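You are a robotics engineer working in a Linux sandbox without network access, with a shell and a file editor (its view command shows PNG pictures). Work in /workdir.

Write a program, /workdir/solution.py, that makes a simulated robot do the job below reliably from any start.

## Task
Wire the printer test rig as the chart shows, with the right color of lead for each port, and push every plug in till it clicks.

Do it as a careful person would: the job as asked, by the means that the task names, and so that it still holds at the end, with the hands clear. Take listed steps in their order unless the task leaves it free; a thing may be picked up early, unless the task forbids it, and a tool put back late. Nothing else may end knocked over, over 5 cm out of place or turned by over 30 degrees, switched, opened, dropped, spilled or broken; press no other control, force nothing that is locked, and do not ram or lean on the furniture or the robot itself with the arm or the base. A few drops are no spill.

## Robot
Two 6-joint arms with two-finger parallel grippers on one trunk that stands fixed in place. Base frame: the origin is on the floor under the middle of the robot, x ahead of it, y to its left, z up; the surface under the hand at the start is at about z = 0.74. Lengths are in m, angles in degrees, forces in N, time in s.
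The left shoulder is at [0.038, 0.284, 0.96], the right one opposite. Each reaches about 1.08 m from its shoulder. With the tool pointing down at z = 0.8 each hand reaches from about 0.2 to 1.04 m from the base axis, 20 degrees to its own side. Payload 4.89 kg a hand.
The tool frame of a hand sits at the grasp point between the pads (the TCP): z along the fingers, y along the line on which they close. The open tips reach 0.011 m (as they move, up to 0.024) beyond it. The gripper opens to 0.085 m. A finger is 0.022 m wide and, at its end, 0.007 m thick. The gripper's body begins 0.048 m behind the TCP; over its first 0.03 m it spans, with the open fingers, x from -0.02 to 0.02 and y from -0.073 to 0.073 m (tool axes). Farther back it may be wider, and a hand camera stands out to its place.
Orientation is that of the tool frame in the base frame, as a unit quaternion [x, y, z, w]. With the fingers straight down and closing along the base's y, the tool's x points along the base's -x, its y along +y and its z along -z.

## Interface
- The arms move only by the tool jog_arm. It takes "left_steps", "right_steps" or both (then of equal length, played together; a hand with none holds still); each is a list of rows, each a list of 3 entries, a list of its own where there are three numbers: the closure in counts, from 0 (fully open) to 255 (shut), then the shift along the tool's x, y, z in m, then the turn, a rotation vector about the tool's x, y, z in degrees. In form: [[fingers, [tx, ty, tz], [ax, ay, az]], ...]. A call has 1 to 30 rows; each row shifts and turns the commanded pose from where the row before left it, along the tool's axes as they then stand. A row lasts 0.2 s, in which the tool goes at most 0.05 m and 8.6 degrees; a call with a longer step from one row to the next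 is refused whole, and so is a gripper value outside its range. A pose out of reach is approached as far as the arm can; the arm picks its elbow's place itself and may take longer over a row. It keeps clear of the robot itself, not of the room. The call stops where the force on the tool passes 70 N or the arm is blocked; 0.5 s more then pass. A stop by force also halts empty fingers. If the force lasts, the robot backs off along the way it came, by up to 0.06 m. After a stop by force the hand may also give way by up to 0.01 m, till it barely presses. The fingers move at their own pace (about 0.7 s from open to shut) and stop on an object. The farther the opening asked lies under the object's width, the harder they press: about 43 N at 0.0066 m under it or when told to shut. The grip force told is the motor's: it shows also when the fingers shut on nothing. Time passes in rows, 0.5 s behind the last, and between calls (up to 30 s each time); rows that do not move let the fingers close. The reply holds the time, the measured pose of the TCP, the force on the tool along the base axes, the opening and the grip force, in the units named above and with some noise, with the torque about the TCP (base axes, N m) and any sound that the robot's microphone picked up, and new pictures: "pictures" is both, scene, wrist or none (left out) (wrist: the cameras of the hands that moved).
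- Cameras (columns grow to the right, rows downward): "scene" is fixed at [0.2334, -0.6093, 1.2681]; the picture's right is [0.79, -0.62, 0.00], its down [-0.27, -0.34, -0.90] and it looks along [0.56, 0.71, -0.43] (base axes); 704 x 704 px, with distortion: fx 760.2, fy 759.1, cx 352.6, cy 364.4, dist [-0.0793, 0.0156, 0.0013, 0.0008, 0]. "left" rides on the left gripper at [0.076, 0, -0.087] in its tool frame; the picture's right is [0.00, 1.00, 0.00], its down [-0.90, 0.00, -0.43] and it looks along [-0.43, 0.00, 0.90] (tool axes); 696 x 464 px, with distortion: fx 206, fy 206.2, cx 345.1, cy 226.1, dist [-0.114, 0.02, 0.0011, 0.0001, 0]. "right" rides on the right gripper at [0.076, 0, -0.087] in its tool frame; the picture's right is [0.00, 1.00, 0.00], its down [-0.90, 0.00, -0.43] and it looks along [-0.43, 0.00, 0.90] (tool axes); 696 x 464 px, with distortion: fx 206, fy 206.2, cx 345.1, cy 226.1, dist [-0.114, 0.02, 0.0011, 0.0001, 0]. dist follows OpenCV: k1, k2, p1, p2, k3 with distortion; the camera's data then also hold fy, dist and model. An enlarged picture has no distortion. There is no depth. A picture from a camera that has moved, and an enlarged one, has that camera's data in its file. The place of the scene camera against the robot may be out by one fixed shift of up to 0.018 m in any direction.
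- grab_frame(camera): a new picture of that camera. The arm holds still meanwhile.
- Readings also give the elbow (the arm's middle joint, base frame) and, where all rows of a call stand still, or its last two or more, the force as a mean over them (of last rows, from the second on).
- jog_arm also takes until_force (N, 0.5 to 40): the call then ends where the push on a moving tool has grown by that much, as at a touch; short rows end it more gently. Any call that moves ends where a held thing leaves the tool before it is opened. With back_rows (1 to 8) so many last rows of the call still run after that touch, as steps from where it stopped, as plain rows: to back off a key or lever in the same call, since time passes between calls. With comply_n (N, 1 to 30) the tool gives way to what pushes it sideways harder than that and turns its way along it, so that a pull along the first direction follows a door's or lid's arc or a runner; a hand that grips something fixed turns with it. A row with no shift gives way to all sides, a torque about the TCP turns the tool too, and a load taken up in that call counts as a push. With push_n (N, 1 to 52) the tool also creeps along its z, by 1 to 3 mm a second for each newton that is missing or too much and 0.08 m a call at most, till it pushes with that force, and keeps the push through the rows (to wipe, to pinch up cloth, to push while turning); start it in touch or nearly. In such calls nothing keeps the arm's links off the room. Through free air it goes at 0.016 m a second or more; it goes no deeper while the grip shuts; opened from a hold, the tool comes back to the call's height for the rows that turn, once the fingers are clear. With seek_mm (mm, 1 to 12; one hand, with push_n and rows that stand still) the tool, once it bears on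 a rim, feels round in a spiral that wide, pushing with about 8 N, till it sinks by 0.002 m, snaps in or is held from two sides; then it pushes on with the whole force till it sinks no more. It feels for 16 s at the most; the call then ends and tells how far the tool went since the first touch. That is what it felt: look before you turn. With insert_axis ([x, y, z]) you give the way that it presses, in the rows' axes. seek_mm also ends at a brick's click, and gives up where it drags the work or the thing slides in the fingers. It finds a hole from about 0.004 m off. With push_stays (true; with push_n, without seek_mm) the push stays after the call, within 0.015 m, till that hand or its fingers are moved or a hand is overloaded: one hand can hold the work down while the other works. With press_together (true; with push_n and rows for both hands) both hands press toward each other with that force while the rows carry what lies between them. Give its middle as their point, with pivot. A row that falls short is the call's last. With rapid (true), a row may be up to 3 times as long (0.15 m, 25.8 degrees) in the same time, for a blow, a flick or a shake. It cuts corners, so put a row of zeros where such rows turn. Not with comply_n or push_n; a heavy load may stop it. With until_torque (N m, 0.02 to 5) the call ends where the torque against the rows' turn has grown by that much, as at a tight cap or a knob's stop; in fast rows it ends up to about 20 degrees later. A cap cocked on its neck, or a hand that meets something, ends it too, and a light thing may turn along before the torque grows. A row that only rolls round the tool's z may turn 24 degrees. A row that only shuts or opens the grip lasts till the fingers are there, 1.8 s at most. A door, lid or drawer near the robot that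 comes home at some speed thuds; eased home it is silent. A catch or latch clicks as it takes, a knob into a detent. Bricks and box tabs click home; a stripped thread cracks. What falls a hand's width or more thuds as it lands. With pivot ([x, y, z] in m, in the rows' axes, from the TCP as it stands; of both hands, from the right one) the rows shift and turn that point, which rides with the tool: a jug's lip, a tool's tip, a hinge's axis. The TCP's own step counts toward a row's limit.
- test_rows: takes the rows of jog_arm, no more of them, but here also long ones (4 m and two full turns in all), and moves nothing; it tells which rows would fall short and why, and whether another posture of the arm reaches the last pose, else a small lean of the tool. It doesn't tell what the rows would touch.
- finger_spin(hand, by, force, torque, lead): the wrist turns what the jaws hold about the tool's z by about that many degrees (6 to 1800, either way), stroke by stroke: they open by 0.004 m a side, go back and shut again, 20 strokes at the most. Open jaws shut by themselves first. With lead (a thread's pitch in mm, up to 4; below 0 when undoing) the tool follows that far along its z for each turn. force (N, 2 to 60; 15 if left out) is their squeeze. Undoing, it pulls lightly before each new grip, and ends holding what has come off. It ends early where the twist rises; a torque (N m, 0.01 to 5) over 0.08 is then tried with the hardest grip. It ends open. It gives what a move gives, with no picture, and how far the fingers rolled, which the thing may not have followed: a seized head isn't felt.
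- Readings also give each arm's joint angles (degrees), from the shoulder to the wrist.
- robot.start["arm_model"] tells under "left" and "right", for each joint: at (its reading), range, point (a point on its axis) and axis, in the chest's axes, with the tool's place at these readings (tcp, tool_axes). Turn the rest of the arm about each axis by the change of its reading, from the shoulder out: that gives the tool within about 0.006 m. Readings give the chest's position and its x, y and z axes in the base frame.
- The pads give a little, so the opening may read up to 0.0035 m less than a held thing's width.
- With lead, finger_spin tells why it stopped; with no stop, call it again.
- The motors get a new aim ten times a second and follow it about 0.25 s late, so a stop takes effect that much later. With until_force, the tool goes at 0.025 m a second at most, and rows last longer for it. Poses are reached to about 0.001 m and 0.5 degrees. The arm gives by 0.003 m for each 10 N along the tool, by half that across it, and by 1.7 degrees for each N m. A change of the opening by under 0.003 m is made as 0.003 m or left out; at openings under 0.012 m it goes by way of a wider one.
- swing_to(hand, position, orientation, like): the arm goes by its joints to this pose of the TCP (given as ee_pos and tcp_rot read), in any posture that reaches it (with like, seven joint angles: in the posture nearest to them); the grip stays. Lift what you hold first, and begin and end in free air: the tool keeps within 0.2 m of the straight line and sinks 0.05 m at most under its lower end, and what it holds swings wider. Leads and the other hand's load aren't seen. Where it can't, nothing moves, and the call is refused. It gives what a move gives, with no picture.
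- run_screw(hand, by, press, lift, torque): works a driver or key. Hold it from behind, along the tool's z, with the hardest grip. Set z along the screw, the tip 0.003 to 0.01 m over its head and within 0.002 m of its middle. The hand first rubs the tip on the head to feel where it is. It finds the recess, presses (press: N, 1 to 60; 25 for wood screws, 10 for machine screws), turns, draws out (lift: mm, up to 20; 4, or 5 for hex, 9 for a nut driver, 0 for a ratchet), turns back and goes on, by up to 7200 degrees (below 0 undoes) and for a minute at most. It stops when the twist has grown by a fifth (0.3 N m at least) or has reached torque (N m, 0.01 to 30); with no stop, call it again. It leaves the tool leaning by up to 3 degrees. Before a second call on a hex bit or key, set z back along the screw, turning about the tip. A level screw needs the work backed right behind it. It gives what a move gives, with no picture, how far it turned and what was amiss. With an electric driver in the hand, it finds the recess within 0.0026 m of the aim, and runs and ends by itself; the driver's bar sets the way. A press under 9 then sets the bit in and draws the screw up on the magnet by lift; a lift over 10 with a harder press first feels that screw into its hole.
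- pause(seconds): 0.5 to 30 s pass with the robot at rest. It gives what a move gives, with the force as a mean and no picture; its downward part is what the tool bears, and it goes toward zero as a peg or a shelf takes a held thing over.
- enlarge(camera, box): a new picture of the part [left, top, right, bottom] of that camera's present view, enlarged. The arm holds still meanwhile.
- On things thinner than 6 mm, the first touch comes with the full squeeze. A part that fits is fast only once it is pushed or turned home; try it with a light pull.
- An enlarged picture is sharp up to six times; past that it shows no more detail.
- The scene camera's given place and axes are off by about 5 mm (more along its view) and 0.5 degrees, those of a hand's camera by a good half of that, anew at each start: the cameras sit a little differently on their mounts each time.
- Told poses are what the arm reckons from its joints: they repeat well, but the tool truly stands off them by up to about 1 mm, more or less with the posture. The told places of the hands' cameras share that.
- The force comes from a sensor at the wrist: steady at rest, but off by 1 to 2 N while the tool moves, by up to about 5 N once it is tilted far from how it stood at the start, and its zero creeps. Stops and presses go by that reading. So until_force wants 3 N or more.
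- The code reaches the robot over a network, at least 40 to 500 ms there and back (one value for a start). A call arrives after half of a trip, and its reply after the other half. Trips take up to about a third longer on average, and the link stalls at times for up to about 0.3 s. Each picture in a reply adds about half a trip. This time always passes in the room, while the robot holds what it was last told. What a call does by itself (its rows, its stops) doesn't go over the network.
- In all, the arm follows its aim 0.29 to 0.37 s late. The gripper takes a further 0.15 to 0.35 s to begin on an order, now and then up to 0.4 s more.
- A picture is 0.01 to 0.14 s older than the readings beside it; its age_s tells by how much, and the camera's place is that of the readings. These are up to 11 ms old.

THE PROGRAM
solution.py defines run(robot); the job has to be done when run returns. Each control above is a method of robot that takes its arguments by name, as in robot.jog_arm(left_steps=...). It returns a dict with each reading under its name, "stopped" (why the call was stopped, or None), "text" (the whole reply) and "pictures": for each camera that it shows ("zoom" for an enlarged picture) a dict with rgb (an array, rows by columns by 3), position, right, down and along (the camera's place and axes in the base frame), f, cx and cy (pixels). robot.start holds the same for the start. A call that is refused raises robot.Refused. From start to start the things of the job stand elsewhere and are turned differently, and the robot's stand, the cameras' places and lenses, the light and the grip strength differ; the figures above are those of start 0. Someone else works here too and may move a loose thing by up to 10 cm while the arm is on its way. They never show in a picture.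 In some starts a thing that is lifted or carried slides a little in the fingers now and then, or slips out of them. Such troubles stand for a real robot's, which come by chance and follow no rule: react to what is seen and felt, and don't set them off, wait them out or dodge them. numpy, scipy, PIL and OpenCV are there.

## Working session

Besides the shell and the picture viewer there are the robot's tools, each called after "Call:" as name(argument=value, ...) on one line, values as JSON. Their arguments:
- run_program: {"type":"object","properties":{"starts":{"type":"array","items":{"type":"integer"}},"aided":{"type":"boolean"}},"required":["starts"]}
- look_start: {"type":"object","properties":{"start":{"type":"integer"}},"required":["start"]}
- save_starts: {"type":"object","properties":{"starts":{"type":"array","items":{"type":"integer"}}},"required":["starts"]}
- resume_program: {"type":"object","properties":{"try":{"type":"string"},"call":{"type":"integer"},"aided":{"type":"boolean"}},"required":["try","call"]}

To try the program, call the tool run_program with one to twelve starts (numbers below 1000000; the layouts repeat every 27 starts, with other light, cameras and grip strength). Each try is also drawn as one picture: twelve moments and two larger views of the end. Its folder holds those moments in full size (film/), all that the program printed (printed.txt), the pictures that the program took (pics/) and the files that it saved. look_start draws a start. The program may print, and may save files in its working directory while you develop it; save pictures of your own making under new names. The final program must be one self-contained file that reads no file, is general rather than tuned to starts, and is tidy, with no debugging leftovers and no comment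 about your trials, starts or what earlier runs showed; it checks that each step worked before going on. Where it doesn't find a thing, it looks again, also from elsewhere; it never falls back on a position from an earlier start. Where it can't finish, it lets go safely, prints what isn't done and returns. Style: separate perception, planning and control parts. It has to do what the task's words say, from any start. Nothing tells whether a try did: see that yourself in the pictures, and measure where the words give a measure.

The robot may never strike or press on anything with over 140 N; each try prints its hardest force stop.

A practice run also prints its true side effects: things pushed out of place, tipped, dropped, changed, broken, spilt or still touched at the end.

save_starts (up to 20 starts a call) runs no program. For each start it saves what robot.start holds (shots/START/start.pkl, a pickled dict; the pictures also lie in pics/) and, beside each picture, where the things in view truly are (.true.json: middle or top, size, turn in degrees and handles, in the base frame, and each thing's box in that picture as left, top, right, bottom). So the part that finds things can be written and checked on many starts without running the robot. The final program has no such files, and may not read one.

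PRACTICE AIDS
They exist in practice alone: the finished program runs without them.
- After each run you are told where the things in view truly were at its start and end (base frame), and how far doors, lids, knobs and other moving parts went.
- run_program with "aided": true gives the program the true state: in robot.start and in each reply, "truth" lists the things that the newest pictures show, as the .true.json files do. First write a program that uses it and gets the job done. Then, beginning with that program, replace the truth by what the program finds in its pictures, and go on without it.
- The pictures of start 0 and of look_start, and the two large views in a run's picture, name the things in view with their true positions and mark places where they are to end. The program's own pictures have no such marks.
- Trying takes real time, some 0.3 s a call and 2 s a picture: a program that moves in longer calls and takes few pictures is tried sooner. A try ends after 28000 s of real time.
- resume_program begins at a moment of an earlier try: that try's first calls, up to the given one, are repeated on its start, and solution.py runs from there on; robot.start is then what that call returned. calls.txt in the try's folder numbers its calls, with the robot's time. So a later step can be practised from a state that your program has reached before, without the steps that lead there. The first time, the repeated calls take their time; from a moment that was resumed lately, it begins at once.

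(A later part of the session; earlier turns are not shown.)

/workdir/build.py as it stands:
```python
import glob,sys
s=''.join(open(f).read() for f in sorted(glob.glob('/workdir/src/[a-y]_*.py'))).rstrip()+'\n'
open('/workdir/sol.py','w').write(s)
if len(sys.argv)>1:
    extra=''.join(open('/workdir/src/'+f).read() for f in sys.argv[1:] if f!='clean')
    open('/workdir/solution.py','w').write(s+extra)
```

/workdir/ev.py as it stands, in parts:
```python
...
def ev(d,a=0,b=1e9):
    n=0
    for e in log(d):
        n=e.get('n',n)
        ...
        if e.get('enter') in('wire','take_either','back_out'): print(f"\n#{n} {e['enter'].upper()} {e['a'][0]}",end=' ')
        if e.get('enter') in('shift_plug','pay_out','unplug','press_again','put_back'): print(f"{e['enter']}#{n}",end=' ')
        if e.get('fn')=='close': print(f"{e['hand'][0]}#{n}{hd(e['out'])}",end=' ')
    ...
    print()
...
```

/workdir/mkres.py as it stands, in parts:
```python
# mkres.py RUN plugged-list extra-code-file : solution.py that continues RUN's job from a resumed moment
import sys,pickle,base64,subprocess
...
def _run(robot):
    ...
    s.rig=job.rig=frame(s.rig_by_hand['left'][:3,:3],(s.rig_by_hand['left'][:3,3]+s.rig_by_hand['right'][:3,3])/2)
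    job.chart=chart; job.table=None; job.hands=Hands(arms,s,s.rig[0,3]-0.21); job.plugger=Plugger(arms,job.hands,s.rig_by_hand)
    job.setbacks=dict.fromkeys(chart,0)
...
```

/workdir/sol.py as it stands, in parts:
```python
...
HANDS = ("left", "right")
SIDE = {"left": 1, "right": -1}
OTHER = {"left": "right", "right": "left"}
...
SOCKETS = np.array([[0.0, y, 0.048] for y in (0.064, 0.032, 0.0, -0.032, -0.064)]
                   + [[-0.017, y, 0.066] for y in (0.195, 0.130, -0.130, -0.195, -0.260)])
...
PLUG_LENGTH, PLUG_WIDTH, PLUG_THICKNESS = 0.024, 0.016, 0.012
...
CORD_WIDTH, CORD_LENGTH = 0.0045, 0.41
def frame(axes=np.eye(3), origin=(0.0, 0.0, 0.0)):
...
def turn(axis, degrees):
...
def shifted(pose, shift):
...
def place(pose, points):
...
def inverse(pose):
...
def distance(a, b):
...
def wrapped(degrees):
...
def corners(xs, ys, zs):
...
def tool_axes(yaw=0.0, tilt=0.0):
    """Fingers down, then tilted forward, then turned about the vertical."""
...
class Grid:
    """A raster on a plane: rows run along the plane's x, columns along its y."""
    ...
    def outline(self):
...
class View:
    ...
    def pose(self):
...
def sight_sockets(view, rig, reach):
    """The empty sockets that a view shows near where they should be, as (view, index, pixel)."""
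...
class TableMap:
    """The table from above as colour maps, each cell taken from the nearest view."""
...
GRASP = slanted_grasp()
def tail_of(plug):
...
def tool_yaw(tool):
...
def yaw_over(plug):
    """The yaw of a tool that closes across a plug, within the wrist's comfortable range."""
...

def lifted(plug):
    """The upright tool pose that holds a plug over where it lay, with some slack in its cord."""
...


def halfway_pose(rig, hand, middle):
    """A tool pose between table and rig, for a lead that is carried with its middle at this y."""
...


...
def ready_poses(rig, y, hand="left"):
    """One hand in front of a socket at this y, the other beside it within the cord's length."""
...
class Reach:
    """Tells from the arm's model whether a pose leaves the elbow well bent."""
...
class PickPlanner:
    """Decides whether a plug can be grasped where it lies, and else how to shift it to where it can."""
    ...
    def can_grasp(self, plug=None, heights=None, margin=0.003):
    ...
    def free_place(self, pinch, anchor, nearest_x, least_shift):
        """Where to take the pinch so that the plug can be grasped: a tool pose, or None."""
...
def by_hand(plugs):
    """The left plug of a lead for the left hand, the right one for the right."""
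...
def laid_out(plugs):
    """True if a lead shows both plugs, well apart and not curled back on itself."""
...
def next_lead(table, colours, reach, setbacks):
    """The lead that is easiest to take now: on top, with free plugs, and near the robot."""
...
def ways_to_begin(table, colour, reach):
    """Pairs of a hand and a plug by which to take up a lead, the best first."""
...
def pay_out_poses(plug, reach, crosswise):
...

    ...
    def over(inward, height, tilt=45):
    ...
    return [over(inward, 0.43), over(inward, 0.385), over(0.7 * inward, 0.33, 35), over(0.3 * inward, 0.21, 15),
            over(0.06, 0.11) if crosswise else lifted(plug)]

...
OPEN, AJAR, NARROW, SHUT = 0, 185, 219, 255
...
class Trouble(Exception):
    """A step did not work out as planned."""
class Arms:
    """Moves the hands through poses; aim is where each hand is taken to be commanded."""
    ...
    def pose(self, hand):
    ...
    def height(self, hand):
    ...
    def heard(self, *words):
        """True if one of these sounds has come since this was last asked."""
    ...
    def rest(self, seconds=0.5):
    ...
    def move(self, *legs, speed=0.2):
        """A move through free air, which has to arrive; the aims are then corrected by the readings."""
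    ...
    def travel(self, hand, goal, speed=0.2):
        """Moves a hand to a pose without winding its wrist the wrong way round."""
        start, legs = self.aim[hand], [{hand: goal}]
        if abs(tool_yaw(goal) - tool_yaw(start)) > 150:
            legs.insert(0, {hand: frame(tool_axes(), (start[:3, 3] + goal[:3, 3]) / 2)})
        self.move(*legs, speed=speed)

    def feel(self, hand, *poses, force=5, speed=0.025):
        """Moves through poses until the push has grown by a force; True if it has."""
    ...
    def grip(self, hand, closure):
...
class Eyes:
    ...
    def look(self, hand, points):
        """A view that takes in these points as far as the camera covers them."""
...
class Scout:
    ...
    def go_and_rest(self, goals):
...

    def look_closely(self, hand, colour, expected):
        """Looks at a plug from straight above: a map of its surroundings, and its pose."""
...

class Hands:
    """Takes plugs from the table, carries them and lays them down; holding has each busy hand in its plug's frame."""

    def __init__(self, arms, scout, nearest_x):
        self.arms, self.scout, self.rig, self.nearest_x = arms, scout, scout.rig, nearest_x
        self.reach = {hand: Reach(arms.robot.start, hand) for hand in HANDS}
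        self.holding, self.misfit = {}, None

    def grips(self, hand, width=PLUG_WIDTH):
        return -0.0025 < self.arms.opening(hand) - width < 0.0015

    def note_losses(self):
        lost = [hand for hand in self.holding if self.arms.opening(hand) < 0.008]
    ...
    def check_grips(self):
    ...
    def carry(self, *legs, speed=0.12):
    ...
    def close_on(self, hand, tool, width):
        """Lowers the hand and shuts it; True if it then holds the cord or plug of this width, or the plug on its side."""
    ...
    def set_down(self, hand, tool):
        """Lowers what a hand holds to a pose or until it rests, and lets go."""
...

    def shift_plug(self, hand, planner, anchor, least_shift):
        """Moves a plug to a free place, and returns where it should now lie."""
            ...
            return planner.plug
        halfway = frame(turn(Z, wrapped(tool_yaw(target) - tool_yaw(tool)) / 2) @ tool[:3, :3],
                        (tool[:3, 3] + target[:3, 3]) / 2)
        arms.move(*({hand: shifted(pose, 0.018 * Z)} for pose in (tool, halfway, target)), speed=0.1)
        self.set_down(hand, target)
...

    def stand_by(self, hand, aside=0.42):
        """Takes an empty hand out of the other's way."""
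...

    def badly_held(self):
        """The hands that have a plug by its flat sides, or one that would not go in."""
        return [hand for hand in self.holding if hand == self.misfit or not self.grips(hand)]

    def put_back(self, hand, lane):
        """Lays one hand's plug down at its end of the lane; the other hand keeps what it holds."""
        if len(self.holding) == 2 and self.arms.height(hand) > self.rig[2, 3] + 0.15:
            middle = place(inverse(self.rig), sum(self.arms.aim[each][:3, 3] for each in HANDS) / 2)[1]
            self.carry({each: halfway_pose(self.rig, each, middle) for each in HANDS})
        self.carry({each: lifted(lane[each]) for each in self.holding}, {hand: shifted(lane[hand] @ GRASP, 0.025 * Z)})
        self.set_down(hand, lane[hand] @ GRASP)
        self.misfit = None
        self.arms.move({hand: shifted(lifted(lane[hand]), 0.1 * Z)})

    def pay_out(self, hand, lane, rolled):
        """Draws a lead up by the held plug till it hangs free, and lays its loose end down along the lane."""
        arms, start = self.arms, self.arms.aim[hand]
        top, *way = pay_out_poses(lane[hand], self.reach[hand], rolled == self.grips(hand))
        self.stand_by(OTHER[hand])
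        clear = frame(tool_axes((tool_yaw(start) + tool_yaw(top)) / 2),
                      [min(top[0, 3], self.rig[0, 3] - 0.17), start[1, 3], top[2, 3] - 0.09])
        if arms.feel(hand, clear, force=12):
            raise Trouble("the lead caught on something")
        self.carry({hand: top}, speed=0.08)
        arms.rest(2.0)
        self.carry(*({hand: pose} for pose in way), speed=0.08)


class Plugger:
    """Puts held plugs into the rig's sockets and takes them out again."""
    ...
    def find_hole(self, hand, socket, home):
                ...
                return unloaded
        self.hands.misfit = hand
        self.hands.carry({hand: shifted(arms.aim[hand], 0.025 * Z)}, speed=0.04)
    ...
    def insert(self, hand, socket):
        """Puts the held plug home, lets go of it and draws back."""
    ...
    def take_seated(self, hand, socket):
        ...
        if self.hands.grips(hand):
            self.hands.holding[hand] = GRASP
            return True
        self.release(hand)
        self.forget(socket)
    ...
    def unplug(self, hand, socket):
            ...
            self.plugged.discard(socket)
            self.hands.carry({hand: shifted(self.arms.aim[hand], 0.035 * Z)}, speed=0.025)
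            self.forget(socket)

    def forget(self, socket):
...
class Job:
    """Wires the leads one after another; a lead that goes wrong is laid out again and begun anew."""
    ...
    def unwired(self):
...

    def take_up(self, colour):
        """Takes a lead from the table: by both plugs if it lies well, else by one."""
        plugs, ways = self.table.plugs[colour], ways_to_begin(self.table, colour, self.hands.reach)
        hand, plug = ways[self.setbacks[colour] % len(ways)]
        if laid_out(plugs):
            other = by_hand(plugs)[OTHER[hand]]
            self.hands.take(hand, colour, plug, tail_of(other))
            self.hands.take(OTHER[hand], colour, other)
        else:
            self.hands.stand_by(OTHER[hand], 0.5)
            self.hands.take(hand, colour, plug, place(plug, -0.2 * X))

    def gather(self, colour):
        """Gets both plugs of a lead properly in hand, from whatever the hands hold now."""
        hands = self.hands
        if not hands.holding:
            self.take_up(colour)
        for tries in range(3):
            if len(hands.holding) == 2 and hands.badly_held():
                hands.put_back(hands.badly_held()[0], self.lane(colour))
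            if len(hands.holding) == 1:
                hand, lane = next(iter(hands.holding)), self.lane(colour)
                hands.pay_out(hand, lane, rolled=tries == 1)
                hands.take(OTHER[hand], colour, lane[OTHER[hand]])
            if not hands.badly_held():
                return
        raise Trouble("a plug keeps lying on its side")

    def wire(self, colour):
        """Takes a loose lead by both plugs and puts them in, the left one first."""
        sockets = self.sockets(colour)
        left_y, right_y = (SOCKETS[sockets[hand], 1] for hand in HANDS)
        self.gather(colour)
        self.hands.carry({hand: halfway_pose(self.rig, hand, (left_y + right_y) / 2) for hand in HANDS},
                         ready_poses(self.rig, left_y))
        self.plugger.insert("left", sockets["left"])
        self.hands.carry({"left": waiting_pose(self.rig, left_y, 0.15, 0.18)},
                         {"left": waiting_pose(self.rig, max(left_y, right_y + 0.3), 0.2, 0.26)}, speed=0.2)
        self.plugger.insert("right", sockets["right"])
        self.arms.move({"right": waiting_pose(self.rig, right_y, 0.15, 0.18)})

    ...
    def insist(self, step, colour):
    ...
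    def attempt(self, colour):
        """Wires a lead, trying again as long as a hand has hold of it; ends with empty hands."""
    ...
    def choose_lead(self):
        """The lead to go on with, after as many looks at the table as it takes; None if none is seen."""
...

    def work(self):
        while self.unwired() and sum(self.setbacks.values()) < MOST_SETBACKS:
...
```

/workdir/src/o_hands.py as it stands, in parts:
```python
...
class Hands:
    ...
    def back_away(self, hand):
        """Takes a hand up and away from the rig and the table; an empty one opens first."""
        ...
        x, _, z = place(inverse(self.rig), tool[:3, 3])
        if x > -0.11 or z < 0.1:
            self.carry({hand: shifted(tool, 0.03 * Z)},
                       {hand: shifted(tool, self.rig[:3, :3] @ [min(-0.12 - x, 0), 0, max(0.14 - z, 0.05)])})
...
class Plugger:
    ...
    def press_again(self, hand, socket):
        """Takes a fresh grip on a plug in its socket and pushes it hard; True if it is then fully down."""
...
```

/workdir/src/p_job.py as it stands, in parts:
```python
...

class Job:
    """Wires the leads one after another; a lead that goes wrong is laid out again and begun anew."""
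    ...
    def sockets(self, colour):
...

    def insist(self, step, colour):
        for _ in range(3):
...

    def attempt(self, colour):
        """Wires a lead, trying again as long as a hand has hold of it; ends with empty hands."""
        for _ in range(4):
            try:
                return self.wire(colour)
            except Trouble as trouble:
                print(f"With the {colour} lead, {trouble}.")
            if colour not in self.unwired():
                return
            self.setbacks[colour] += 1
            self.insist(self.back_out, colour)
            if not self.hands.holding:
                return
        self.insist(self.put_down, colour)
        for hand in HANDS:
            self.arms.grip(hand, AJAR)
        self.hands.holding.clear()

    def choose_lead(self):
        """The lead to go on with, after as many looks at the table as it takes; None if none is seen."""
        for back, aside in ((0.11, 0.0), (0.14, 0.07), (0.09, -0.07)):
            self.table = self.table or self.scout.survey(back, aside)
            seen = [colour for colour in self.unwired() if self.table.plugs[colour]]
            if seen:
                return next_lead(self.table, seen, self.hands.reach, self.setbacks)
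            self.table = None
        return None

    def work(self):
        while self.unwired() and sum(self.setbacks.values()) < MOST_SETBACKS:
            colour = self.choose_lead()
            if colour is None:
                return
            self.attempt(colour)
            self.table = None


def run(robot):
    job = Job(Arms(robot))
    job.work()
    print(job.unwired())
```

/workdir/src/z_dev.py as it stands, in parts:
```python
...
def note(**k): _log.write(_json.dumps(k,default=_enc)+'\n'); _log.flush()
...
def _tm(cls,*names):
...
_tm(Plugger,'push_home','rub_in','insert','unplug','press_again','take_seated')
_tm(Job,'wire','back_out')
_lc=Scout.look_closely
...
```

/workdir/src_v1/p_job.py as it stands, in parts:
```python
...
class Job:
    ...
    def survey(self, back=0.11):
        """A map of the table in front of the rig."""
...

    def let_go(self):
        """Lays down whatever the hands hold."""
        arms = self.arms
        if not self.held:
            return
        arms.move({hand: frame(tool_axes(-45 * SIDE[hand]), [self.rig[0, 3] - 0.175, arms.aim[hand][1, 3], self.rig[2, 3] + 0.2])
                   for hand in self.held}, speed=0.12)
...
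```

View /workdir/v/a.png

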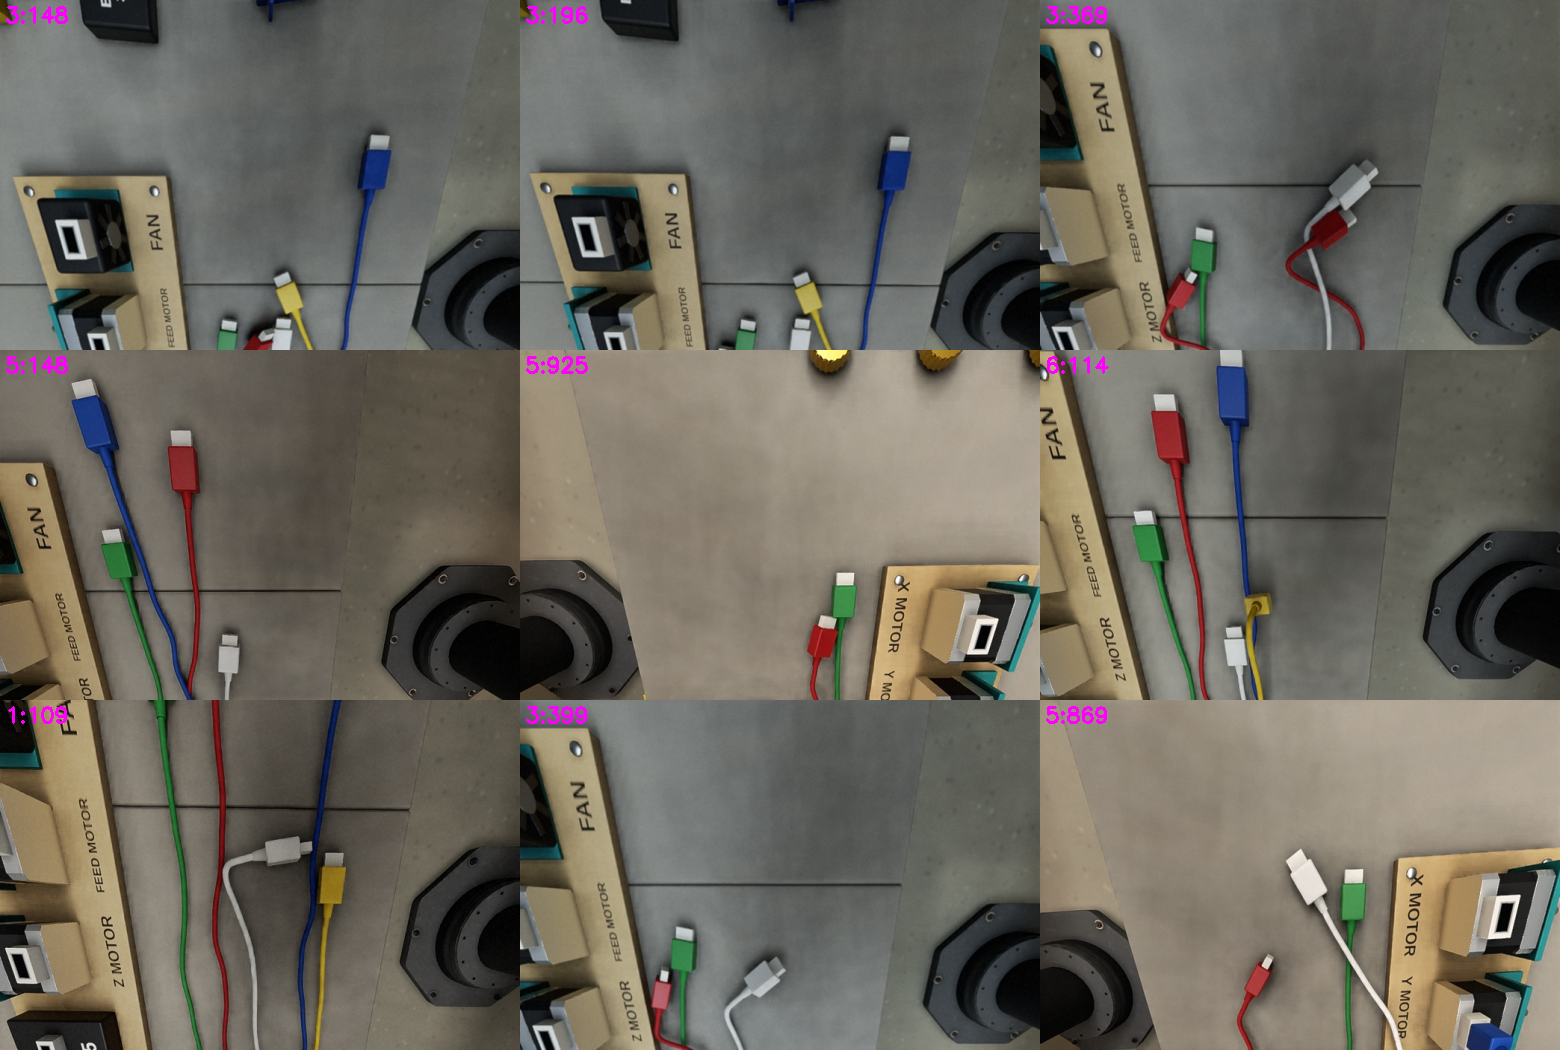

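```bash
cd /workdir; rm -rf src_v2; cp -r src src_v2; python - <<'E'
import re
def sub(f,a,b):
    s=open(f).read(); assert s.count(a)==1,(f,a[:50],s.count(a)); open(f,'w').write(s.replace(a,b))
def between(f,a,b,new):
    s=open(f).read(); i=s.index(a); j=s.index(b,i) if b else len(s); open(f,'w').write(s[:i]+new+s[j:])

between('src/n_scout.py','    def look_closely(',None,'''    def look_down(self, hand, spot):
        """A map of the surroundings of a plug's pose, from straight above."""
        yaw = yaw_over(spot)
        camera = np.array([*place(spot, -X * 0.015)[:2], self.rig[2, 3] + 0.228])
        camera[0] = min(camera[0], self.rig[0, 3] - 0.12)
        self.arms.closure[hand] = AJAR
        self.arms.travel(hand, frame(tool_axes(yaw), camera - tool_axes(yaw) @ self.eyes.seat[hand][:3, 3]))
        self.arms.rest()
        grid = Grid(frame(turn(Z, yaw), camera - 0.22 * Z), (-0.1, 0.11), (-0.13, 0.13), 0.0006)
        return TableMap([self.eyes.look(hand, grid.outline())], grid, self.rig)

    def look_closely(self, hand, colour, expected):
        """Finds a plug at or near where it is expected: a map of its surroundings, and its pose."""
        spots = [expected @ frame(origin=X * ahead) for ahead in (0, -0.1, 0.09)]
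        for _ in range(4):
            spot = spots.pop(0)
            table = self.look_down(hand, spot)
            plug = min(table.plugs[colour], key=lambda plug: distance(plug, spot), default=None)
            if plug is not None and distance(plug, spot) < 0.045:
                return table, plug
            spots = spots if plug is None else [plug, *spots]
            if not spots:
                break
        raise Trouble(f"the {colour} plug is not where it was")

    def empty_sockets(self):
        """The sockets that are seen to be empty, from above and clear of the cords."""
        empty = set()
        for aside in (0.04, -0.04):
            middle = {hand: 0.15 * SIDE[hand] - 0.03 + aside for hand in HANDS}
            self.go_and_rest({hand: self.rig @ frame(tool_axes(), (-0.06, y, 0.28)) for hand, y in middle.items()})
            for hand, y in middle.items():
                rig = self.rig_by_hand[hand]
                view = self.eyes.look(hand, place(rig, corners((-0.04, 0.02), (y - 0.15, y + 0.15), (0.04, 0.07))))
                empty |= {socket for _, socket, _ in sight_sockets(view, rig, 0.003)}
        return empty
''')

between('src/o_hands.py','class Hands:','    def grips(','''class Hands:
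    """Takes plugs from the table, carries them and lays them down.

    holding has each busy hand's pose in its plug's frame, and places where each hand last found a plug.
    """

    def __init__(self, arms, scout, nearest_x):
        self.arms, self.scout, self.rig, self.nearest_x = arms, scout, scout.rig, nearest_x
        self.reach = {hand: Reach(arms.robot.start, hand) for hand in HANDS}
        self.holding, self.places, self.misfits = {}, {}, set()

''')
between('src/o_hands.py','    def shift_plug(','    def stand_by(','''    def lift(self, hand, plug, tool):
        """Lifts the plug that a hand has closed on."""
        self.holding[hand] = shifted(inverse(plug) @ tool, Z * (self.arms.height(hand) - tool[2, 3]))
        self.places[hand] = plug
        self.carry({hand: shifted(tool, 0.04 * Z - 0.01 * plug[:3, 0])}, {hand: lifted(plug, tool)})

    def shift_plug(self, hand, planner, anchor, least_shift):
        """Pinches a plug and moves it to a free place, or else lifts it; returns where it should now lie."""
        arms, pinch = self.arms, planner.pinch()
        target = pinch and planner.free_place(pinch[0], anchor, self.nearest_x, least_shift)
        if pinch is None or (target is None and pinch[1] == CORD_WIDTH):
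            raise Trouble(f"there is no room to take the {planner.colour} plug")
        tool, width = pinch
        if not self.close_on(hand, tool, width):
            return planner.plug
        if target is None or not self.grips(hand, width):
            self.misfits.add(hand)
            self.lift(hand, planner.plug, tool)
            return planner.plug
        halfway = frame(turn(Z, wrapped(tool_yaw(target) - tool_yaw(tool)) / 2) @ tool[:3, :3],
                        (tool[:3, 3] + target[:3, 3]) / 2)
        arms.move(*({hand: shifted(pose, 0.018 * Z)} for pose in (tool, halfway, target)), speed=0.1)
        self.set_down(hand, target)
        return target @ inverse(tool) @ planner.plug

    def take(self, hand, colour, plug, anchor=None):
        """Grasps a plug and lifts it; anchor is where the cord's other end is, unless the other hand has it."""
        missed = 0
        if anchor is None:
            anchor = tail_of(self.arms.aim[OTHER[hand]] @ inverse(self.holding[OTHER[hand]]))
        self.misfits.discard(hand)
        for _ in range(6):
            self.check_grips()
            table, plug = self.scout.look_closely(hand, colour, plug)
            planner = PickPlanner(table, colour, plug, self.reach[hand])
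            if missed >= 2 or not planner.can_grasp():
                plug, missed = self.shift_plug(hand, planner, anchor, 0.015 if missed else 0.0), 0
            elif self.close_on(hand, plug @ GRASP, PLUG_WIDTH):
                self.lift(hand, plug, plug @ GRASP)
            else:
                missed += 1
            if hand in self.holding:
                return
        raise Trouble(f"the {colour} plug could not be grasped")

''')
between('src/o_hands.py','    def badly_held(','    def pay_out(','''    def badly_held(self):
        """The hands that have a plug in a pinch, by its flat sides, or so that it would not go in."""
        return [hand for hand in self.holding if hand in self.misfits or not self.grips(hand)]

    def is_low(self, hand):
        return self.arms.height(hand) < self.rig[2, 3] + 0.125

    def put_back(self, hand, lane):
        """Lays one hand's plug down at its end of the lane, after drawing it straight if the other hand holds on."""
        arms, tool, both = self.arms, lane[hand] @ self.holding[hand], len(self.holding) == 2
        if both and not self.is_low(hand):
            middle = place(inverse(self.rig), sum(arms.aim[each][:3, 3] for each in HANDS) / 2)[1]
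            self.carry({each: halfway_pose(self.rig, each, middle) for each in HANDS})
        goals = {each: lifted(lane[each], lane[each] @ grasp) for each, grasp in self.holding.items()}
        self.carry({each: halfway(arms.aim[each], goal) for each, goal in goals.items()}, goals)
        if both:
            slack = shifted(tool, 0.085 * Z - 0.015 * lane[hand][:3, 0])
            self.carry({hand: slack})
            arms.feel(hand, shifted(slack, 0.07 * lane[hand][:3, 0]), force=3, speed=0.01)
            arms.rest(3.0)
            self.carry({hand: slack})
        self.carry({hand: shifted(tool, 0.025 * Z)})
        self.set_down(hand, tool)
        self.places[hand] = lane[hand]
        arms.move({hand: shifted(goals[hand], 0.1 * Z)})

''')
sub('src/o_hands.py','''        halfway = frame(turn(Z, wrapped(tool_yaw(target) - tool_yaw(tool)) / 2) @ tool[:3, :3],
                        (tool[:3, 3] + target[:3, 3]) / 2)
        arms.move(*({hand: shifted(pose, 0.018 * Z)} for pose in (tool, halfway, target)), speed=0.1)''',
'''        arms.move(*({hand: shifted(pose, 0.018 * Z)} for pose in (tool, halfway(tool, target), target)), speed=0.1)''')
sub('src/o_hands.py',"self.hands.misfit = hand","self.hands.misfits.add(hand)")
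sub('src/o_hands.py','''            self.hands.holding[hand] = GRASP
''','''            self.hands.holding[hand] = GRASP
            self.hands.misfits.discard(hand)
''')
sub('src/o_hands.py','''            self.hands.carry({hand: shifted(self.arms.aim[hand], 0.035 * Z)}, speed=0.025)
''','''            self.hands.carry({hand: shifted(self.arms.aim[hand], 0.035 * Z)}, speed=0.025)
            self.arms.heard("pop")
''')
between('src/h_plan.py','def lifted(','def halfway_pose(','''def lifted(plug, tool):
    """The upright tool pose that holds a plug over where it was grasped, with some slack in its cord."""
    return frame(tool_axes(tool_yaw(tool)), tool[:3, 3] + 0.08 * Z - 0.04 * plug[:3, 0])


def halfway(start, goal):
    """The tool pose between two others by which the wrist does not wind the wrong way round."""
    return frame(turn(Z, (tool_yaw(goal) - tool_yaw(start)) / 2) @ start[:3, :3], (start[:3, 3] + goal[:3, 3]) / 2)


''')
sub('src/h_plan.py','over(0.06, 0.11) if crosswise else lifted(plug)]','over(0.06, 0.11) if crosswise else lifted(plug, plug @ GRASP)]')
sub('src/m_arms.py','''        start, legs = self.aim[hand], [{hand: goal}]
        if abs(tool_yaw(goal) - tool_yaw(start)) > 150:
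            legs.insert(0, {hand: frame(tool_axes(), (start[:3, 3] + goal[:3, 3]) / 2)})
        self.move(*legs, speed=speed)''','''        start, legs = self.aim[hand], [{hand: goal}]
        if abs(tool_yaw(goal) - tool_yaw(start)) > 150:
            legs.insert(0, {hand: halfway(start, goal)})
        self.move(*legs, speed=speed)''')
for f in ('h_plan','o_hands','p_job'):
    s=open(f'src/{f}.py').read().replace('halfway_pose','carrying_pose'); open(f'src/{f}.py','w').write(s)

between('src/p_job.py','    def take_up(','    def wire(','''    def take_up(self, colour):
        """Takes a lead from the table by one plug, and notes where the other lies if that can be taken next."""
        hands, plugs = self.hands, self.table.plugs[colour]
        ways = ways_to_begin(self.table, colour, hands.reach)
        hand, plug = ways[self.setbacks[colour] % len(ways)]
        if laid_out(plugs):
            hands.places = by_hand(plugs)
            hands.take(hand, colour, plug, tail_of(hands.places[OTHER[hand]]))
        else:
            hands.places = {}
            hands.stand_by(OTHER[hand], 0.5)
            hands.take(hand, colour, plug, place(plug, -0.2 * X))

    def take_other_end(self, colour, rolled):
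        """Takes the loose plug where it was last known to lie, or else lays it down anew first."""
        hands, hand = self.hands, next(iter(self.hands.holding))
        plug = hands.places.pop(OTHER[hand], None)
        if plug is None or not hands.is_low(hand):
            lane = self.lane(colour)
            if hand in hands.misfits:
                hands.put_back(hand, lane)
                hands.take(hand, colour, lane[hand], tail_of(lane[OTHER[hand]]))
            hands.pay_out(hand, lane, rolled)
            plug = lane[OTHER[hand]]
        hands.take(OTHER[hand], colour, plug)

    def gather(self, colour):
        """Gets both plugs of a lead properly in hand, from whatever the hands hold now."""
        hands = self.hands
        if not hands.holding:
            self.take_up(colour)
        for tries in range(4):
            if len(hands.holding) == 2 and hands.badly_held():
                hand = hands.badly_held()[0]
                flat = hands.grips(hand)
                hands.put_back(hand, self.lane(colour))
                if not flat:
                    del hands.places[hand]
            if len(hands.holding) == 1:
                self.take_other_end(colour, rolled=tries == 2)
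            if not hands.badly_held():
                return
        raise Trouble("a plug keeps lying on its side")

''')
between('src/p_job.py','    def work(',None,'''    def inspect(self):
        """Makes sure that no plug has come loose again, and wires its lead anew if one has."""
        for socket in self.scout.empty_sockets():
            self.plugger.forget(socket)
        if self.arms.heard("pop"):
            for colour in self.chart:
                self.insist(self.press_both, colour)
        for colour in self.unwired():
            print(f"The {colour} lead has come loose.")
            self.setbacks[colour] += 1
            self.insist(self.back_out, colour)
            if self.hands.holding:
                self.table = self.table or self.last_table
                self.attempt(colour)

    def work(self):
        while sum(self.setbacks.values()) < MOST_SETBACKS:
            if not self.unwired():
                self.inspect()
                if not self.unwired():
                    return
            colour = self.choose_lead()
            if colour is None:
                return
            self.attempt(colour)
            self.last_table, self.table = self.table, None


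def run(robot):
    job = Job(Arms(robot))
    job.work()
    print(job.unwired())
''')
E
cat > src/z_force.py <<'E'

# forced drops, for trying the recovery
def _drop(s,hand):
    note(fn='DROP',hand=hand); s.arms.grip(hand,AJAR); s.arms.rest(1.0); s.arms.grip(hand,SHUT); s.check_grips()
_order=[]
def _due(stage,hand=None):
    plan=_PLAN[len(_order)-1] if 0<len(_order)<=len(_PLAN) and _order[-1]==_now[0] else None
    if plan and plan[0][1]==stage and hand in (None,plan[0][0]): return plan.pop(0)[0]
_now=[None]
_lift=Hands.lift
def _lift2(s,hand,plug,tool):
    _lift(s,hand,plug,tool)
    if _due('lift',hand): _drop(s,hand)
Hands.lift=_lift2
_gather=Job.gather
def _gather2(s,colour):
    _now[0]=colour
    if colour not in _order: _order.append(colour)
    _gather(s,colour)
    h=_due('carry')
    if h:
        ys=[SOCKETS[k,1] for k in s.chart[colour]]
        s.hands.carry({hand: carrying_pose(s.rig, hand, sum(ys) / 2) for hand in HANDS}); _drop(s.hands,h)
Job.gather=_gather2
_fh=Plugger.find_hole
def _fh2(s,hand,socket,home):
    if _due('rig',hand): _drop(s.hands,hand)
    return _fh(s,hand,socket,home)
Plugger.find_hole=_fh2
_work=Job.choose_lead
def _cl(s):
    if len(_order)>=len(_PLAN) and not set(_order)&set(s.unwired()): return None
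    return _work(s)
Job.choose_lead=_cl
MOST_SETBACKS=7
_PLAN=[[('right','carry'),('left','carry')],[('left','lift'),('right','lift')]]
E
python build.py z_dev.py z_force.py; python -c "import sol"; python -m pyflakes sol.py 2>&1 | head
```

```text
python3.13: No module named pyflakes
```

```bash
cd /workdir; cat > ed.py <<'E'
def sub(f,a,b):
    s=open(f).read(); assert s.count(a)==1,(f,a[:50],s.count(a)); open(f,'w').write(s.replace(a,b))
def between(f,a,b,new):
    s=open(f).read(); i=s.index(a); j=s.index(b,i) if b else len(s); open(f,'w').write(s[:i]+new+s[j:])
E
python - <<'E'
from ed import *
between('src/p_job.py','    def insist(',None,'''    def attempt(self, colour):
        """Wires a lead, trying again as long as a hand has hold of it; ends with empty hands."""
        for _ in range(4):
            try:
                return self.wire(colour)
            except Trouble as trouble:
                print(f"With the {colour} lead, {trouble}.")
            if colour not in self.unwired():
                return
            self.setbacks[colour] += 1
            insist(self.back_out, colour)
            if not self.hands.holding:
                return
        insist(self.put_down, colour)
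        insist(self.hands.let_go)

    def choose_lead(self):
        """The lead to go on with, after as many looks at the table as it takes; None if none is seen."""
        for stance in (None, (0.14, 0.07), (0.09, -0.07)):
            if stance:
                insist(self.look_round, *stance)
            seen = [colour for colour in self.unwired() if self.table.plugs[colour]]
            if seen:
                return next_lead(self.table, seen, self.hands.reach, self.setbacks)
        return None

    def look_round(self, *stance):
        self.table = self.scout.survey(*stance)

    def check_plugs(self):
        """Looks at all sockets, and feels for those plugs that seem or were heard to have come loose."""
        doubtful = self.scout.empty_sockets()
        if self.arms.heard("pop"):
            doubtful = set(self.plugger.plugged)
        for colour in self.chart:
            for hand, socket in self.sockets(colour).items():
                if socket in doubtful:
                    self.hands.carry(ready_poses(self.rig, SOCKETS[socket, 1], hand))
                    self.plugger.press_again(hand, socket)
                    self.hands.back_away(hand)

    def review(self):
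        """Checks the finished wiring, and takes up again any lead that has come loose."""
        while not self.unwired() and self.worth_going_on():
            insist(self.check_plugs)
            if not self.unwired():
                return
            for colour in self.unwired():
                print(f"The {colour} lead has come loose.")
                self.setbacks[colour] += 1
                insist(self.back_out, colour)
                if self.hands.holding:
                    self.attempt(colour)

    def worth_going_on(self):
        return sum(self.setbacks.values()) < MOST_SETBACKS

    def work(self):
        while self.unwired() and self.worth_going_on() and (colour := self.choose_lead()):
            self.attempt(colour)
            self.review()
            if self.unwired():
                insist(self.look_round)
        for hand in HANDS:
            insist(self.hands.stand_by, hand)


def run(robot):
    try:
        job = Job(Arms(robot))
    except Trouble as trouble:
        print(f"Not done: no lead is wired, as {trouble}.")
        return
    job.work()
    left_over = job.unwired()
    print(f"Not done: these leads are not wired: {', '.join(left_over)}." if left_over else "All leads are wired.")
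''')
sub('src/p_job.py','class Job:','''def insist(step, *arguments):
    """Tries a step up to three times."""
    for _ in range(3):
        try:
            return step(*arguments)
        except Trouble as trouble:
            print(f"A step went wrong: {trouble}.")


class Job:''')
sub('src/o_hands.py','    def badly_held(','''    def let_go(self):
        for hand in list(self.holding):
            self.arms.grip(hand, OPEN)
            del self.holding[hand]

    def badly_held(''')
s=open('mkres.py').read().replace("job.table=None;","job.table=s.survey();"); open('mkres.py','w').write(s)
s=open('ev.py').read().replace("'put_back'):","'put_back','check_plugs'):"); open('ev.py','w').write(s)
s=open('src/z_dev.py').read().replace("_tm(Job,'wire','back_out')","_tm(Job,'wire','back_out','check_plugs')\n_tm(Scout,'empty_sockets')"); open('src/z_dev.py','w').write(s)
E
python build.py z_dev.py z_force.py; python -c "import sol"; sed -n 1,90p src/p_job.py
```

```text
# ----------------------------------------------------------------------------
# Control: the job
# ----------------------------------------------------------------------------

def insist(step, *arguments):
    """Tries a step up to three times."""
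    for _ in range(3):
        try:
            return step(*arguments)
        except Trouble as trouble:
            print(f"A step went wrong: {trouble}.")


class Job:
    """Wires the leads one after another; a lead that goes wrong is laid out again and begun anew."""

    def __init__(self, arms):
        self.arms, self.scout = arms, Scout(arms)
        self.chart = self.scout.look_up_chart(self.scout.measure_rig())
        self.rig, self.table = self.scout.rig, self.scout.survey()
        xs = [plug[0, 3] for plugs in self.table.plugs.values() for plug in plugs]
        self.hands = Hands(arms, self.scout, min(xs + [self.rig[0, 3] - 0.15]))
        self.plugger = Plugger(arms, self.hands, self.scout.rig_by_hand)
        self.setbacks = dict.fromkeys(self.chart, 0)

    def sockets(self, colour):
        return dict(zip(HANDS, sorted(self.chart[colour], key=lambda socket: -SOCKETS[socket, 1])))

    def unwired(self):
        return [colour for colour, sockets in self.chart.items() if not self.plugger.plugged.issuperset(sockets)]

    def lane(self, colour):
        return free_lane(self.table, colour, self.hands.nearest_x)

    def take_up(self, colour):
        """Takes a lead from the table by one plug, and notes where the other lies if that can be taken next."""
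        hands, plugs = self.hands, self.table.plugs[colour]
        ways = ways_to_begin(self.table, colour, hands.reach)
        hand, plug = ways[self.setbacks[colour] % len(ways)]
        if laid_out(plugs):
            hands.places = by_hand(plugs)
            hands.take(hand, colour, plug, tail_of(hands.places[OTHER[hand]]))
        else:
            hands.places = {}
            hands.stand_by(OTHER[hand], 0.5)
            hands.take(hand, colour, plug, place(plug, -0.2 * X))

    def take_other_end(self, colour, rolled):
        """Takes the loose plug where it was last known to lie, or else lays it down anew first."""
        hands, hand = self.hands, next(iter(self.hands.holding))
        plug = hands.places.pop(OTHER[hand], None)
        if plug is None or not hands.is_low(hand):
            lane = self.lane(colour)
            if hand in hands.misfits:
                hands.put_back(hand, lane)
                hands.take(hand, colour, lane[hand], tail_of(lane[OTHER[hand]]))
            hands.pay_out(hand, lane, rolled)
            plug = lane[OTHER[hand]]
        hands.take(OTHER[hand], colour, plug)

    def gather(self, colour):
        """Gets both plugs of a lead properly in hand, from whatever the hands hold now."""
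        hands = self.hands
        if not hands.holding:
            self.take_up(colour)
        for tries in range(4):
            if len(hands.holding) == 2 and hands.badly_held():
                hand = hands.badly_held()[0]
                flat = hands.grips(hand)
                hands.put_back(hand, self.lane(colour))
                if not flat:
                    del hands.places[hand]
            if len(hands.holding) == 1:
                self.take_other_end(colour, rolled=tries == 2)
            if not hands.badly_held():
                return
        raise Trouble("a plug keeps lying on its side")

    def wire(self, colour):
        """Takes a loose lead by both plugs and puts them in, the left one first."""
        sockets = self.sockets(colour)
        left_y, right_y = (SOCKETS[sockets[hand], 1] for hand in HANDS)
        self.gather(colour)
        self.hands.carry({hand: carrying_pose(self.rig, hand, (left_y + right_y) / 2) for hand in HANDS},
                         ready_poses(self.rig, left_y))
        self.plugger.insert("left", sockets["left"])
        self.hands.carry({"left": waiting_pose(self.rig, left_y, 0.15, 0.18)},
                         {"left": waiting_pose(self.rig, max(left_y, right_y + 0.3), 0.2, 0.26)}, speed=0.2)
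        self.plugger.insert("right", sockets["right"])
```

```bash
cd /workdir; python - <<'E'
from ed import *
sub('src/o_hands.py','''        if x > -0.11 or z < 0.1:
''','''        if z < 0.1 or (x > -0.11 and tool[2, 2] > -0.95):
''')
E
python build.py z_dev.py z_force.py
```

```text
(no output)
```

Call:
run_program(starts=[1,3,5,6], aided=true)

```text
start 1: the program ran to its end; ended at 1755 s after 850 calls; force stops 0; side effects: none; picture: runs/018_start1/film.png
truly, at the start (base frame, m): motor lead middle [0.664, 0.022, 0.743]; motor plug middle [0.671, 0.245, 0.746], turned 0.0 degrees; motor plug middle [0.642, -0.201, 0.746], turned 172.0 degrees; motor lead middle [0.719, 0.006, 0.743]; motor plug middle [0.723, 0.229, 0.746], turned -1.0 degrees; motor plug middle [0.715, -0.218, 0.746], turned 179.0 degrees; motor lead middle [0.63, 0.138, 0.743]; motor plug middle [0.617, 0.361, 0.746], turned 3.0 degrees; motor plug middle [0.64, -0.085, 0.746], turned 180.0 degrees; motor lead middle [0.753, 0.036, 0.743]; motor plug middle [0.757, 0.259, 0.746], turned -1.0 degrees; motor plug middle [0.748, -0.188, 0.746], turned 179.0 degrees; motor lead middle [0.685, 0.16, 0.743]; motor plug middle [0.68, 0.383, 0.746], turned 1.0 degrees; motor plug middle [0.689, -0.063, 0.746], turned -179.0 degrees; servo middle [0.712, -0.31, 0.749], turned -84.0 degrees
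truly, at the end (base frame, m): motor lead middle [0.858, 0.178, 0.92]; motor plug middle [0.827, 0.22, 0.818], turned 90.0 degrees; motor plug middle [0.844, 0.154, 0.8], turned 90.0 degrees; motor lead middle [0.854, 0.2, 0.919]; motor plug middle [0.827, 0.285, 0.817], turned 90.0 degrees; motor plug middle [0.844, 0.123, 0.8], turned 89.0 degrees; motor lead middle [0.864, -0.06, 0.887]; motor plug middle [0.825, -0.17, 0.82], turned -90.0 degrees; motor plug middle [0.844, 0.09, 0.799], turned -90.0 degrees; motor lead middle [0.886, -0.026, 0.902]; motor plug middle [0.844, 0.057, 0.8], turned 90.0 degrees; motor plug middle [0.827, -0.105, 0.817], turned 90.0 degrees; motor lead middle [0.892, -0.008, 0.899]; motor plug middle [0.844, 0.026, 0.8], turned 90.0 degrees; motor plug middle [0.827, -0.04, 0.817], turned 90.0 degrees; servo middle [0.712, -0.31, 0.749], turned -84.0 degrees
truly, parts that move: mailer left inner wall turns from 90 (shut) to 0 (open) degrees: -0 at the start, -0 to -0 on the way, -0 at the end
With the yellow lead, a plug slipped from the right hand.
With the yellow lead, a plug slipped from the left hand.
With the yellow lead, a plug did not stay in its socket.
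With the yellow lead, a plug keeps lying on its side.
With the red lead, a plug slipped from the left hand.
With the yellow lead, the yellow plug could not be grasped.
With the yellow lead, the yellow plug could not be grasped.
With the yellow lead, a plug did not stay in its socket.
All leads are wired.

start 3: the program ran to its end; ended at 572 s after 337 calls; force stops 0; side effects: none; picture: runs/018_start3/film.png
truly, at the start (base frame, m): motor lead middle [0.703, -0.084, 0.743]; motor plug middle [0.709, 0.139, 0.746], turned -2.0 degrees; motor plug middle [0.695, -0.308, 0.746], turned 178.0 degrees; motor lead middle [0.778, -0.07, 0.743]; motor plug middle [0.792, 0.153, 0.746], turned -5.0 degrees; motor plug middle [0.767, -0.294, 0.746], turned 177.0 degrees; motor lead middle [0.7, -0.007, 0.744]; motor plug middle [0.695, 0.216, 0.746], turned 0.0 degrees; motor plug middle [0.746, -0.222, 0.746], turned -154.0 degrees; motor lead middle [0.819, 0.039, 0.743]; motor plug middle [0.836, 0.262, 0.746], turned -4.0 degrees; motor plug middle [0.802, -0.184, 0.746], turned 176.0 degrees; motor lead middle [0.765, 0.039, 0.743]; motor plug middle [0.783, 0.261, 0.746], turned -12.0 degrees; motor plug middle [0.755, -0.184, 0.746], turned 176.0 degrees; servo middle [0.762, -0.41, 0.749], turned -84.0 degrees
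truly, at the end (base frame, m): motor lead middle [0.859, 0.066, 0.793]; motor plug middle [0.877, 0.12, 0.817], turned 89.0 degrees; motor plug middle [0.895, 0.054, 0.801], turned 90.0 degrees; motor lead middle [0.704, -0.081, 0.747]; motor plug middle [0.82, 0.04, 0.748], turned -40.0 degrees; motor plug middle [0.729, -0.266, 0.748], turned -14.0 degrees; motor lead middle [0.693, 0.025, 0.712]; motor plug middle [0.606, 0.018, 0.56], turned 77.0 degrees; motor plug middle [0.827, -0.048, 0.746], turned -176.0 degrees; motor lead middle [0.925, -0.12, 0.91]; motor plug middle [0.894, -0.041, 0.8], turned 89.0 degrees; motor plug middle [0.877, -0.205, 0.818], turned 91.0 degrees; motor lead middle [0.905, -0.102, 0.921]; motor plug middle [0.894, -0.074, 0.799], turned 90.0 degrees; motor plug middle [0.878, -0.14, 0.818], turned 90.0 degrees; servo middle [0.763, -0.41, 0.749], turned -83.0 degrees
truly, parts that move: mailer left front ear turns from 90 (shut) to 0 (open) degrees: -0 at the start, -0 to -0 on the way, -0 at the end
With the red lead, a plug slipped from the right hand.
With the red lead, there is no room to take the red plug.
With the red lead, there is no room to take the red plug.
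With the red lead, there is no room to take the red plug.
With the yellow lead, a plug slipped from the left hand.
With the yellow lead, there is no room to take the yellow plug.
With the yellow lead, there is no room to take the yellow plug.
Not done: these leads are not wired: yellow, red.

start 5: the program ran to its end; ended at 846 s after 430 calls; force stops 0; side effects: none; picture: runs/018_start5/film.png
truly, at the start (base frame, m): motor lead middle [0.702, -0.106, 0.743]; motor plug middle [0.669, 0.111, 0.746], turned -7.0 degrees; motor plug middle [0.751, -0.322, 0.746], turned -173.0 degrees; motor lead middle [0.718, -0.079, 0.743]; motor plug middle [0.729, 0.144, 0.746], turned -2.0 degrees; motor plug middle [0.701, -0.301, 0.746], turned 180.0 degrees; motor lead middle [0.652, 0.064, 0.743]; motor plug middle [0.656, 0.287, 0.746], turned -1.0 degrees; motor plug middle [0.647, -0.16, 0.746], turned 179.0 degrees; motor lead middle [0.756, -0.027, 0.743]; motor plug middle [0.758, 0.196, 0.746], turned -1.0 degrees; motor plug middle [0.753, -0.251, 0.746], turned 180.0 degrees; motor lead middle [0.702, 0.043, 0.744]; motor plug middle [0.715, 0.266, 0.746], turned -5.0 degrees; motor plug middle [0.679, -0.179, 0.746], turned 175.0 degrees; servo middle [0.712, -0.41, 0.749], turned -84.0 degrees
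truly, at the end (base frame, m): motor lead middle [0.86, 0.019, 0.823]; motor plug middle [0.827, 0.12, 0.818], turned 89.0 degrees; motor plug middle [0.844, 0.054, 0.8], turned 90.0 degrees; motor lead middle [0.901, 0.097, 0.816]; motor plug middle [0.826, 0.185, 0.818], turned 90.0 degrees; motor plug middle [0.845, 0.022, 0.8], turned 90.0 degrees; motor lead middle [0.865, -0.052, 0.817]; motor plug middle [0.768, 0.007, 0.753], turned 110.0 degrees; motor plug middle [0.932, -0.004, 0.752], turned 137.0 degrees; motor lead middle [0.753, -0.048, 0.743]; motor plug middle [0.753, 0.176, 0.746], turned -1.0 degrees; motor plug middle [0.755, -0.271, 0.746], turned 179.0 degrees; motor lead middle [0.877, -0.073, 0.853]; motor plug middle [0.844, -0.074, 0.799], turned 91.0 degrees; motor plug middle [0.827, -0.14, 0.818], turned 90.0 degrees; servo middle [0.712, -0.41, 0.749], turned -84.0 degrees
With the yellow lead, a plug slipped from the right hand.
With the yellow lead, a plug slipped from the left hand.
With the yellow lead, a plug did not stay in its socket.
With the yellow lead, there is no room to take the yellow plug.
With the green lead, a plug slipped from the left hand.
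With the red lead, a plug did not stay in its socket.
With the red lead, there is no room to take the red plug.
Not done: these leads are not wired: green, yellow.

start 6: the program ran to its end; ended at 1608 s after 723 calls; force stops 0; side effects: none; picture: runs/018_start6/film.png
truly, at the start (base frame, m): motor lead middle [0.685, -0.015, 0.743]; motor plug middle [0.679, 0.209, 0.746], turned 1.0 degrees; motor plug middle [0.691, -0.238, 0.746], turned -179.0 degrees; motor lead middle [0.73, 0.004, 0.743]; motor plug middle [0.721, 0.227, 0.746], turned 5.0 degrees; motor plug middle [0.731, -0.22, 0.746], turned 180.0 degrees; motor lead middle [0.628, 0.072, 0.743]; motor plug middle [0.616, 0.295, 0.746], turned 3.0 degrees; motor plug middle [0.64, -0.152, 0.746], turned -177.0 degrees; motor lead middle [0.748, 0.06, 0.743]; motor plug middle [0.739, 0.283, 0.746], turned 8.0 degrees; motor plug middle [0.756, -0.163, 0.746], turned -178.0 degrees; motor lead middle [0.695, 0.135, 0.743]; motor plug middle [0.686, 0.359, 0.746], turned 2.0 degrees; motor plug middle [0.703, -0.088, 0.746], turned -178.0 degrees; servo middle [0.712, -0.36, 0.749], turned -84.0 degrees
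truly, at the end (base frame, m): motor lead middle [0.874, 0.131, 0.914]; motor plug middle [0.827, 0.17, 0.818], turned 89.0 degrees; motor plug middle [0.845, 0.104, 0.8], turned 90.0 degrees; motor lead middle [0.65, -0.041, 0.752]; motor plug middle [0.756, -0.074, 0.748], turned 157.0 degrees; motor plug middle [0.652, -0.159, 0.75], turned -151.0 degrees; motor lead middle [0.867, -0.088, 0.9]; motor plug middle [0.844, 0.04, 0.8], turned 89.0 degrees; motor plug middle [0.827, -0.22, 0.818], turned 90.0 degrees; motor lead middle [0.686, 0.006, 0.749]; motor plug middle [0.701, 0.218, 0.748], turned 88.0 degrees; motor plug middle [0.692, -0.2, 0.75], turned -28.0 degrees; motor lead middle [0.891, -0.054, 0.9]; motor plug middle [0.845, -0.024, 0.8], turned 90.0 degrees; motor plug middle [0.827, -0.09, 0.817], turned 90.0 degrees; servo middle [0.711, -0.36, 0.749], turned -82.0 degrees
With the red lead, a plug slipped from the right hand.
With the red lead, a plug slipped from the left hand.
With the red lead, a plug did not stay in its socket.
With the red lead, a plug did not stay in its socket.
With the yellow lead, a plug slipped from the left hand.
With the green lead, a plug did not stay in its socket.
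With the green lead, a plug keeps lying on its side.
With the green lead, a plug keeps lying on its side.
With the green lead, a plug keeps lying on its side.
Not done: these leads are not wired: green, red.
```

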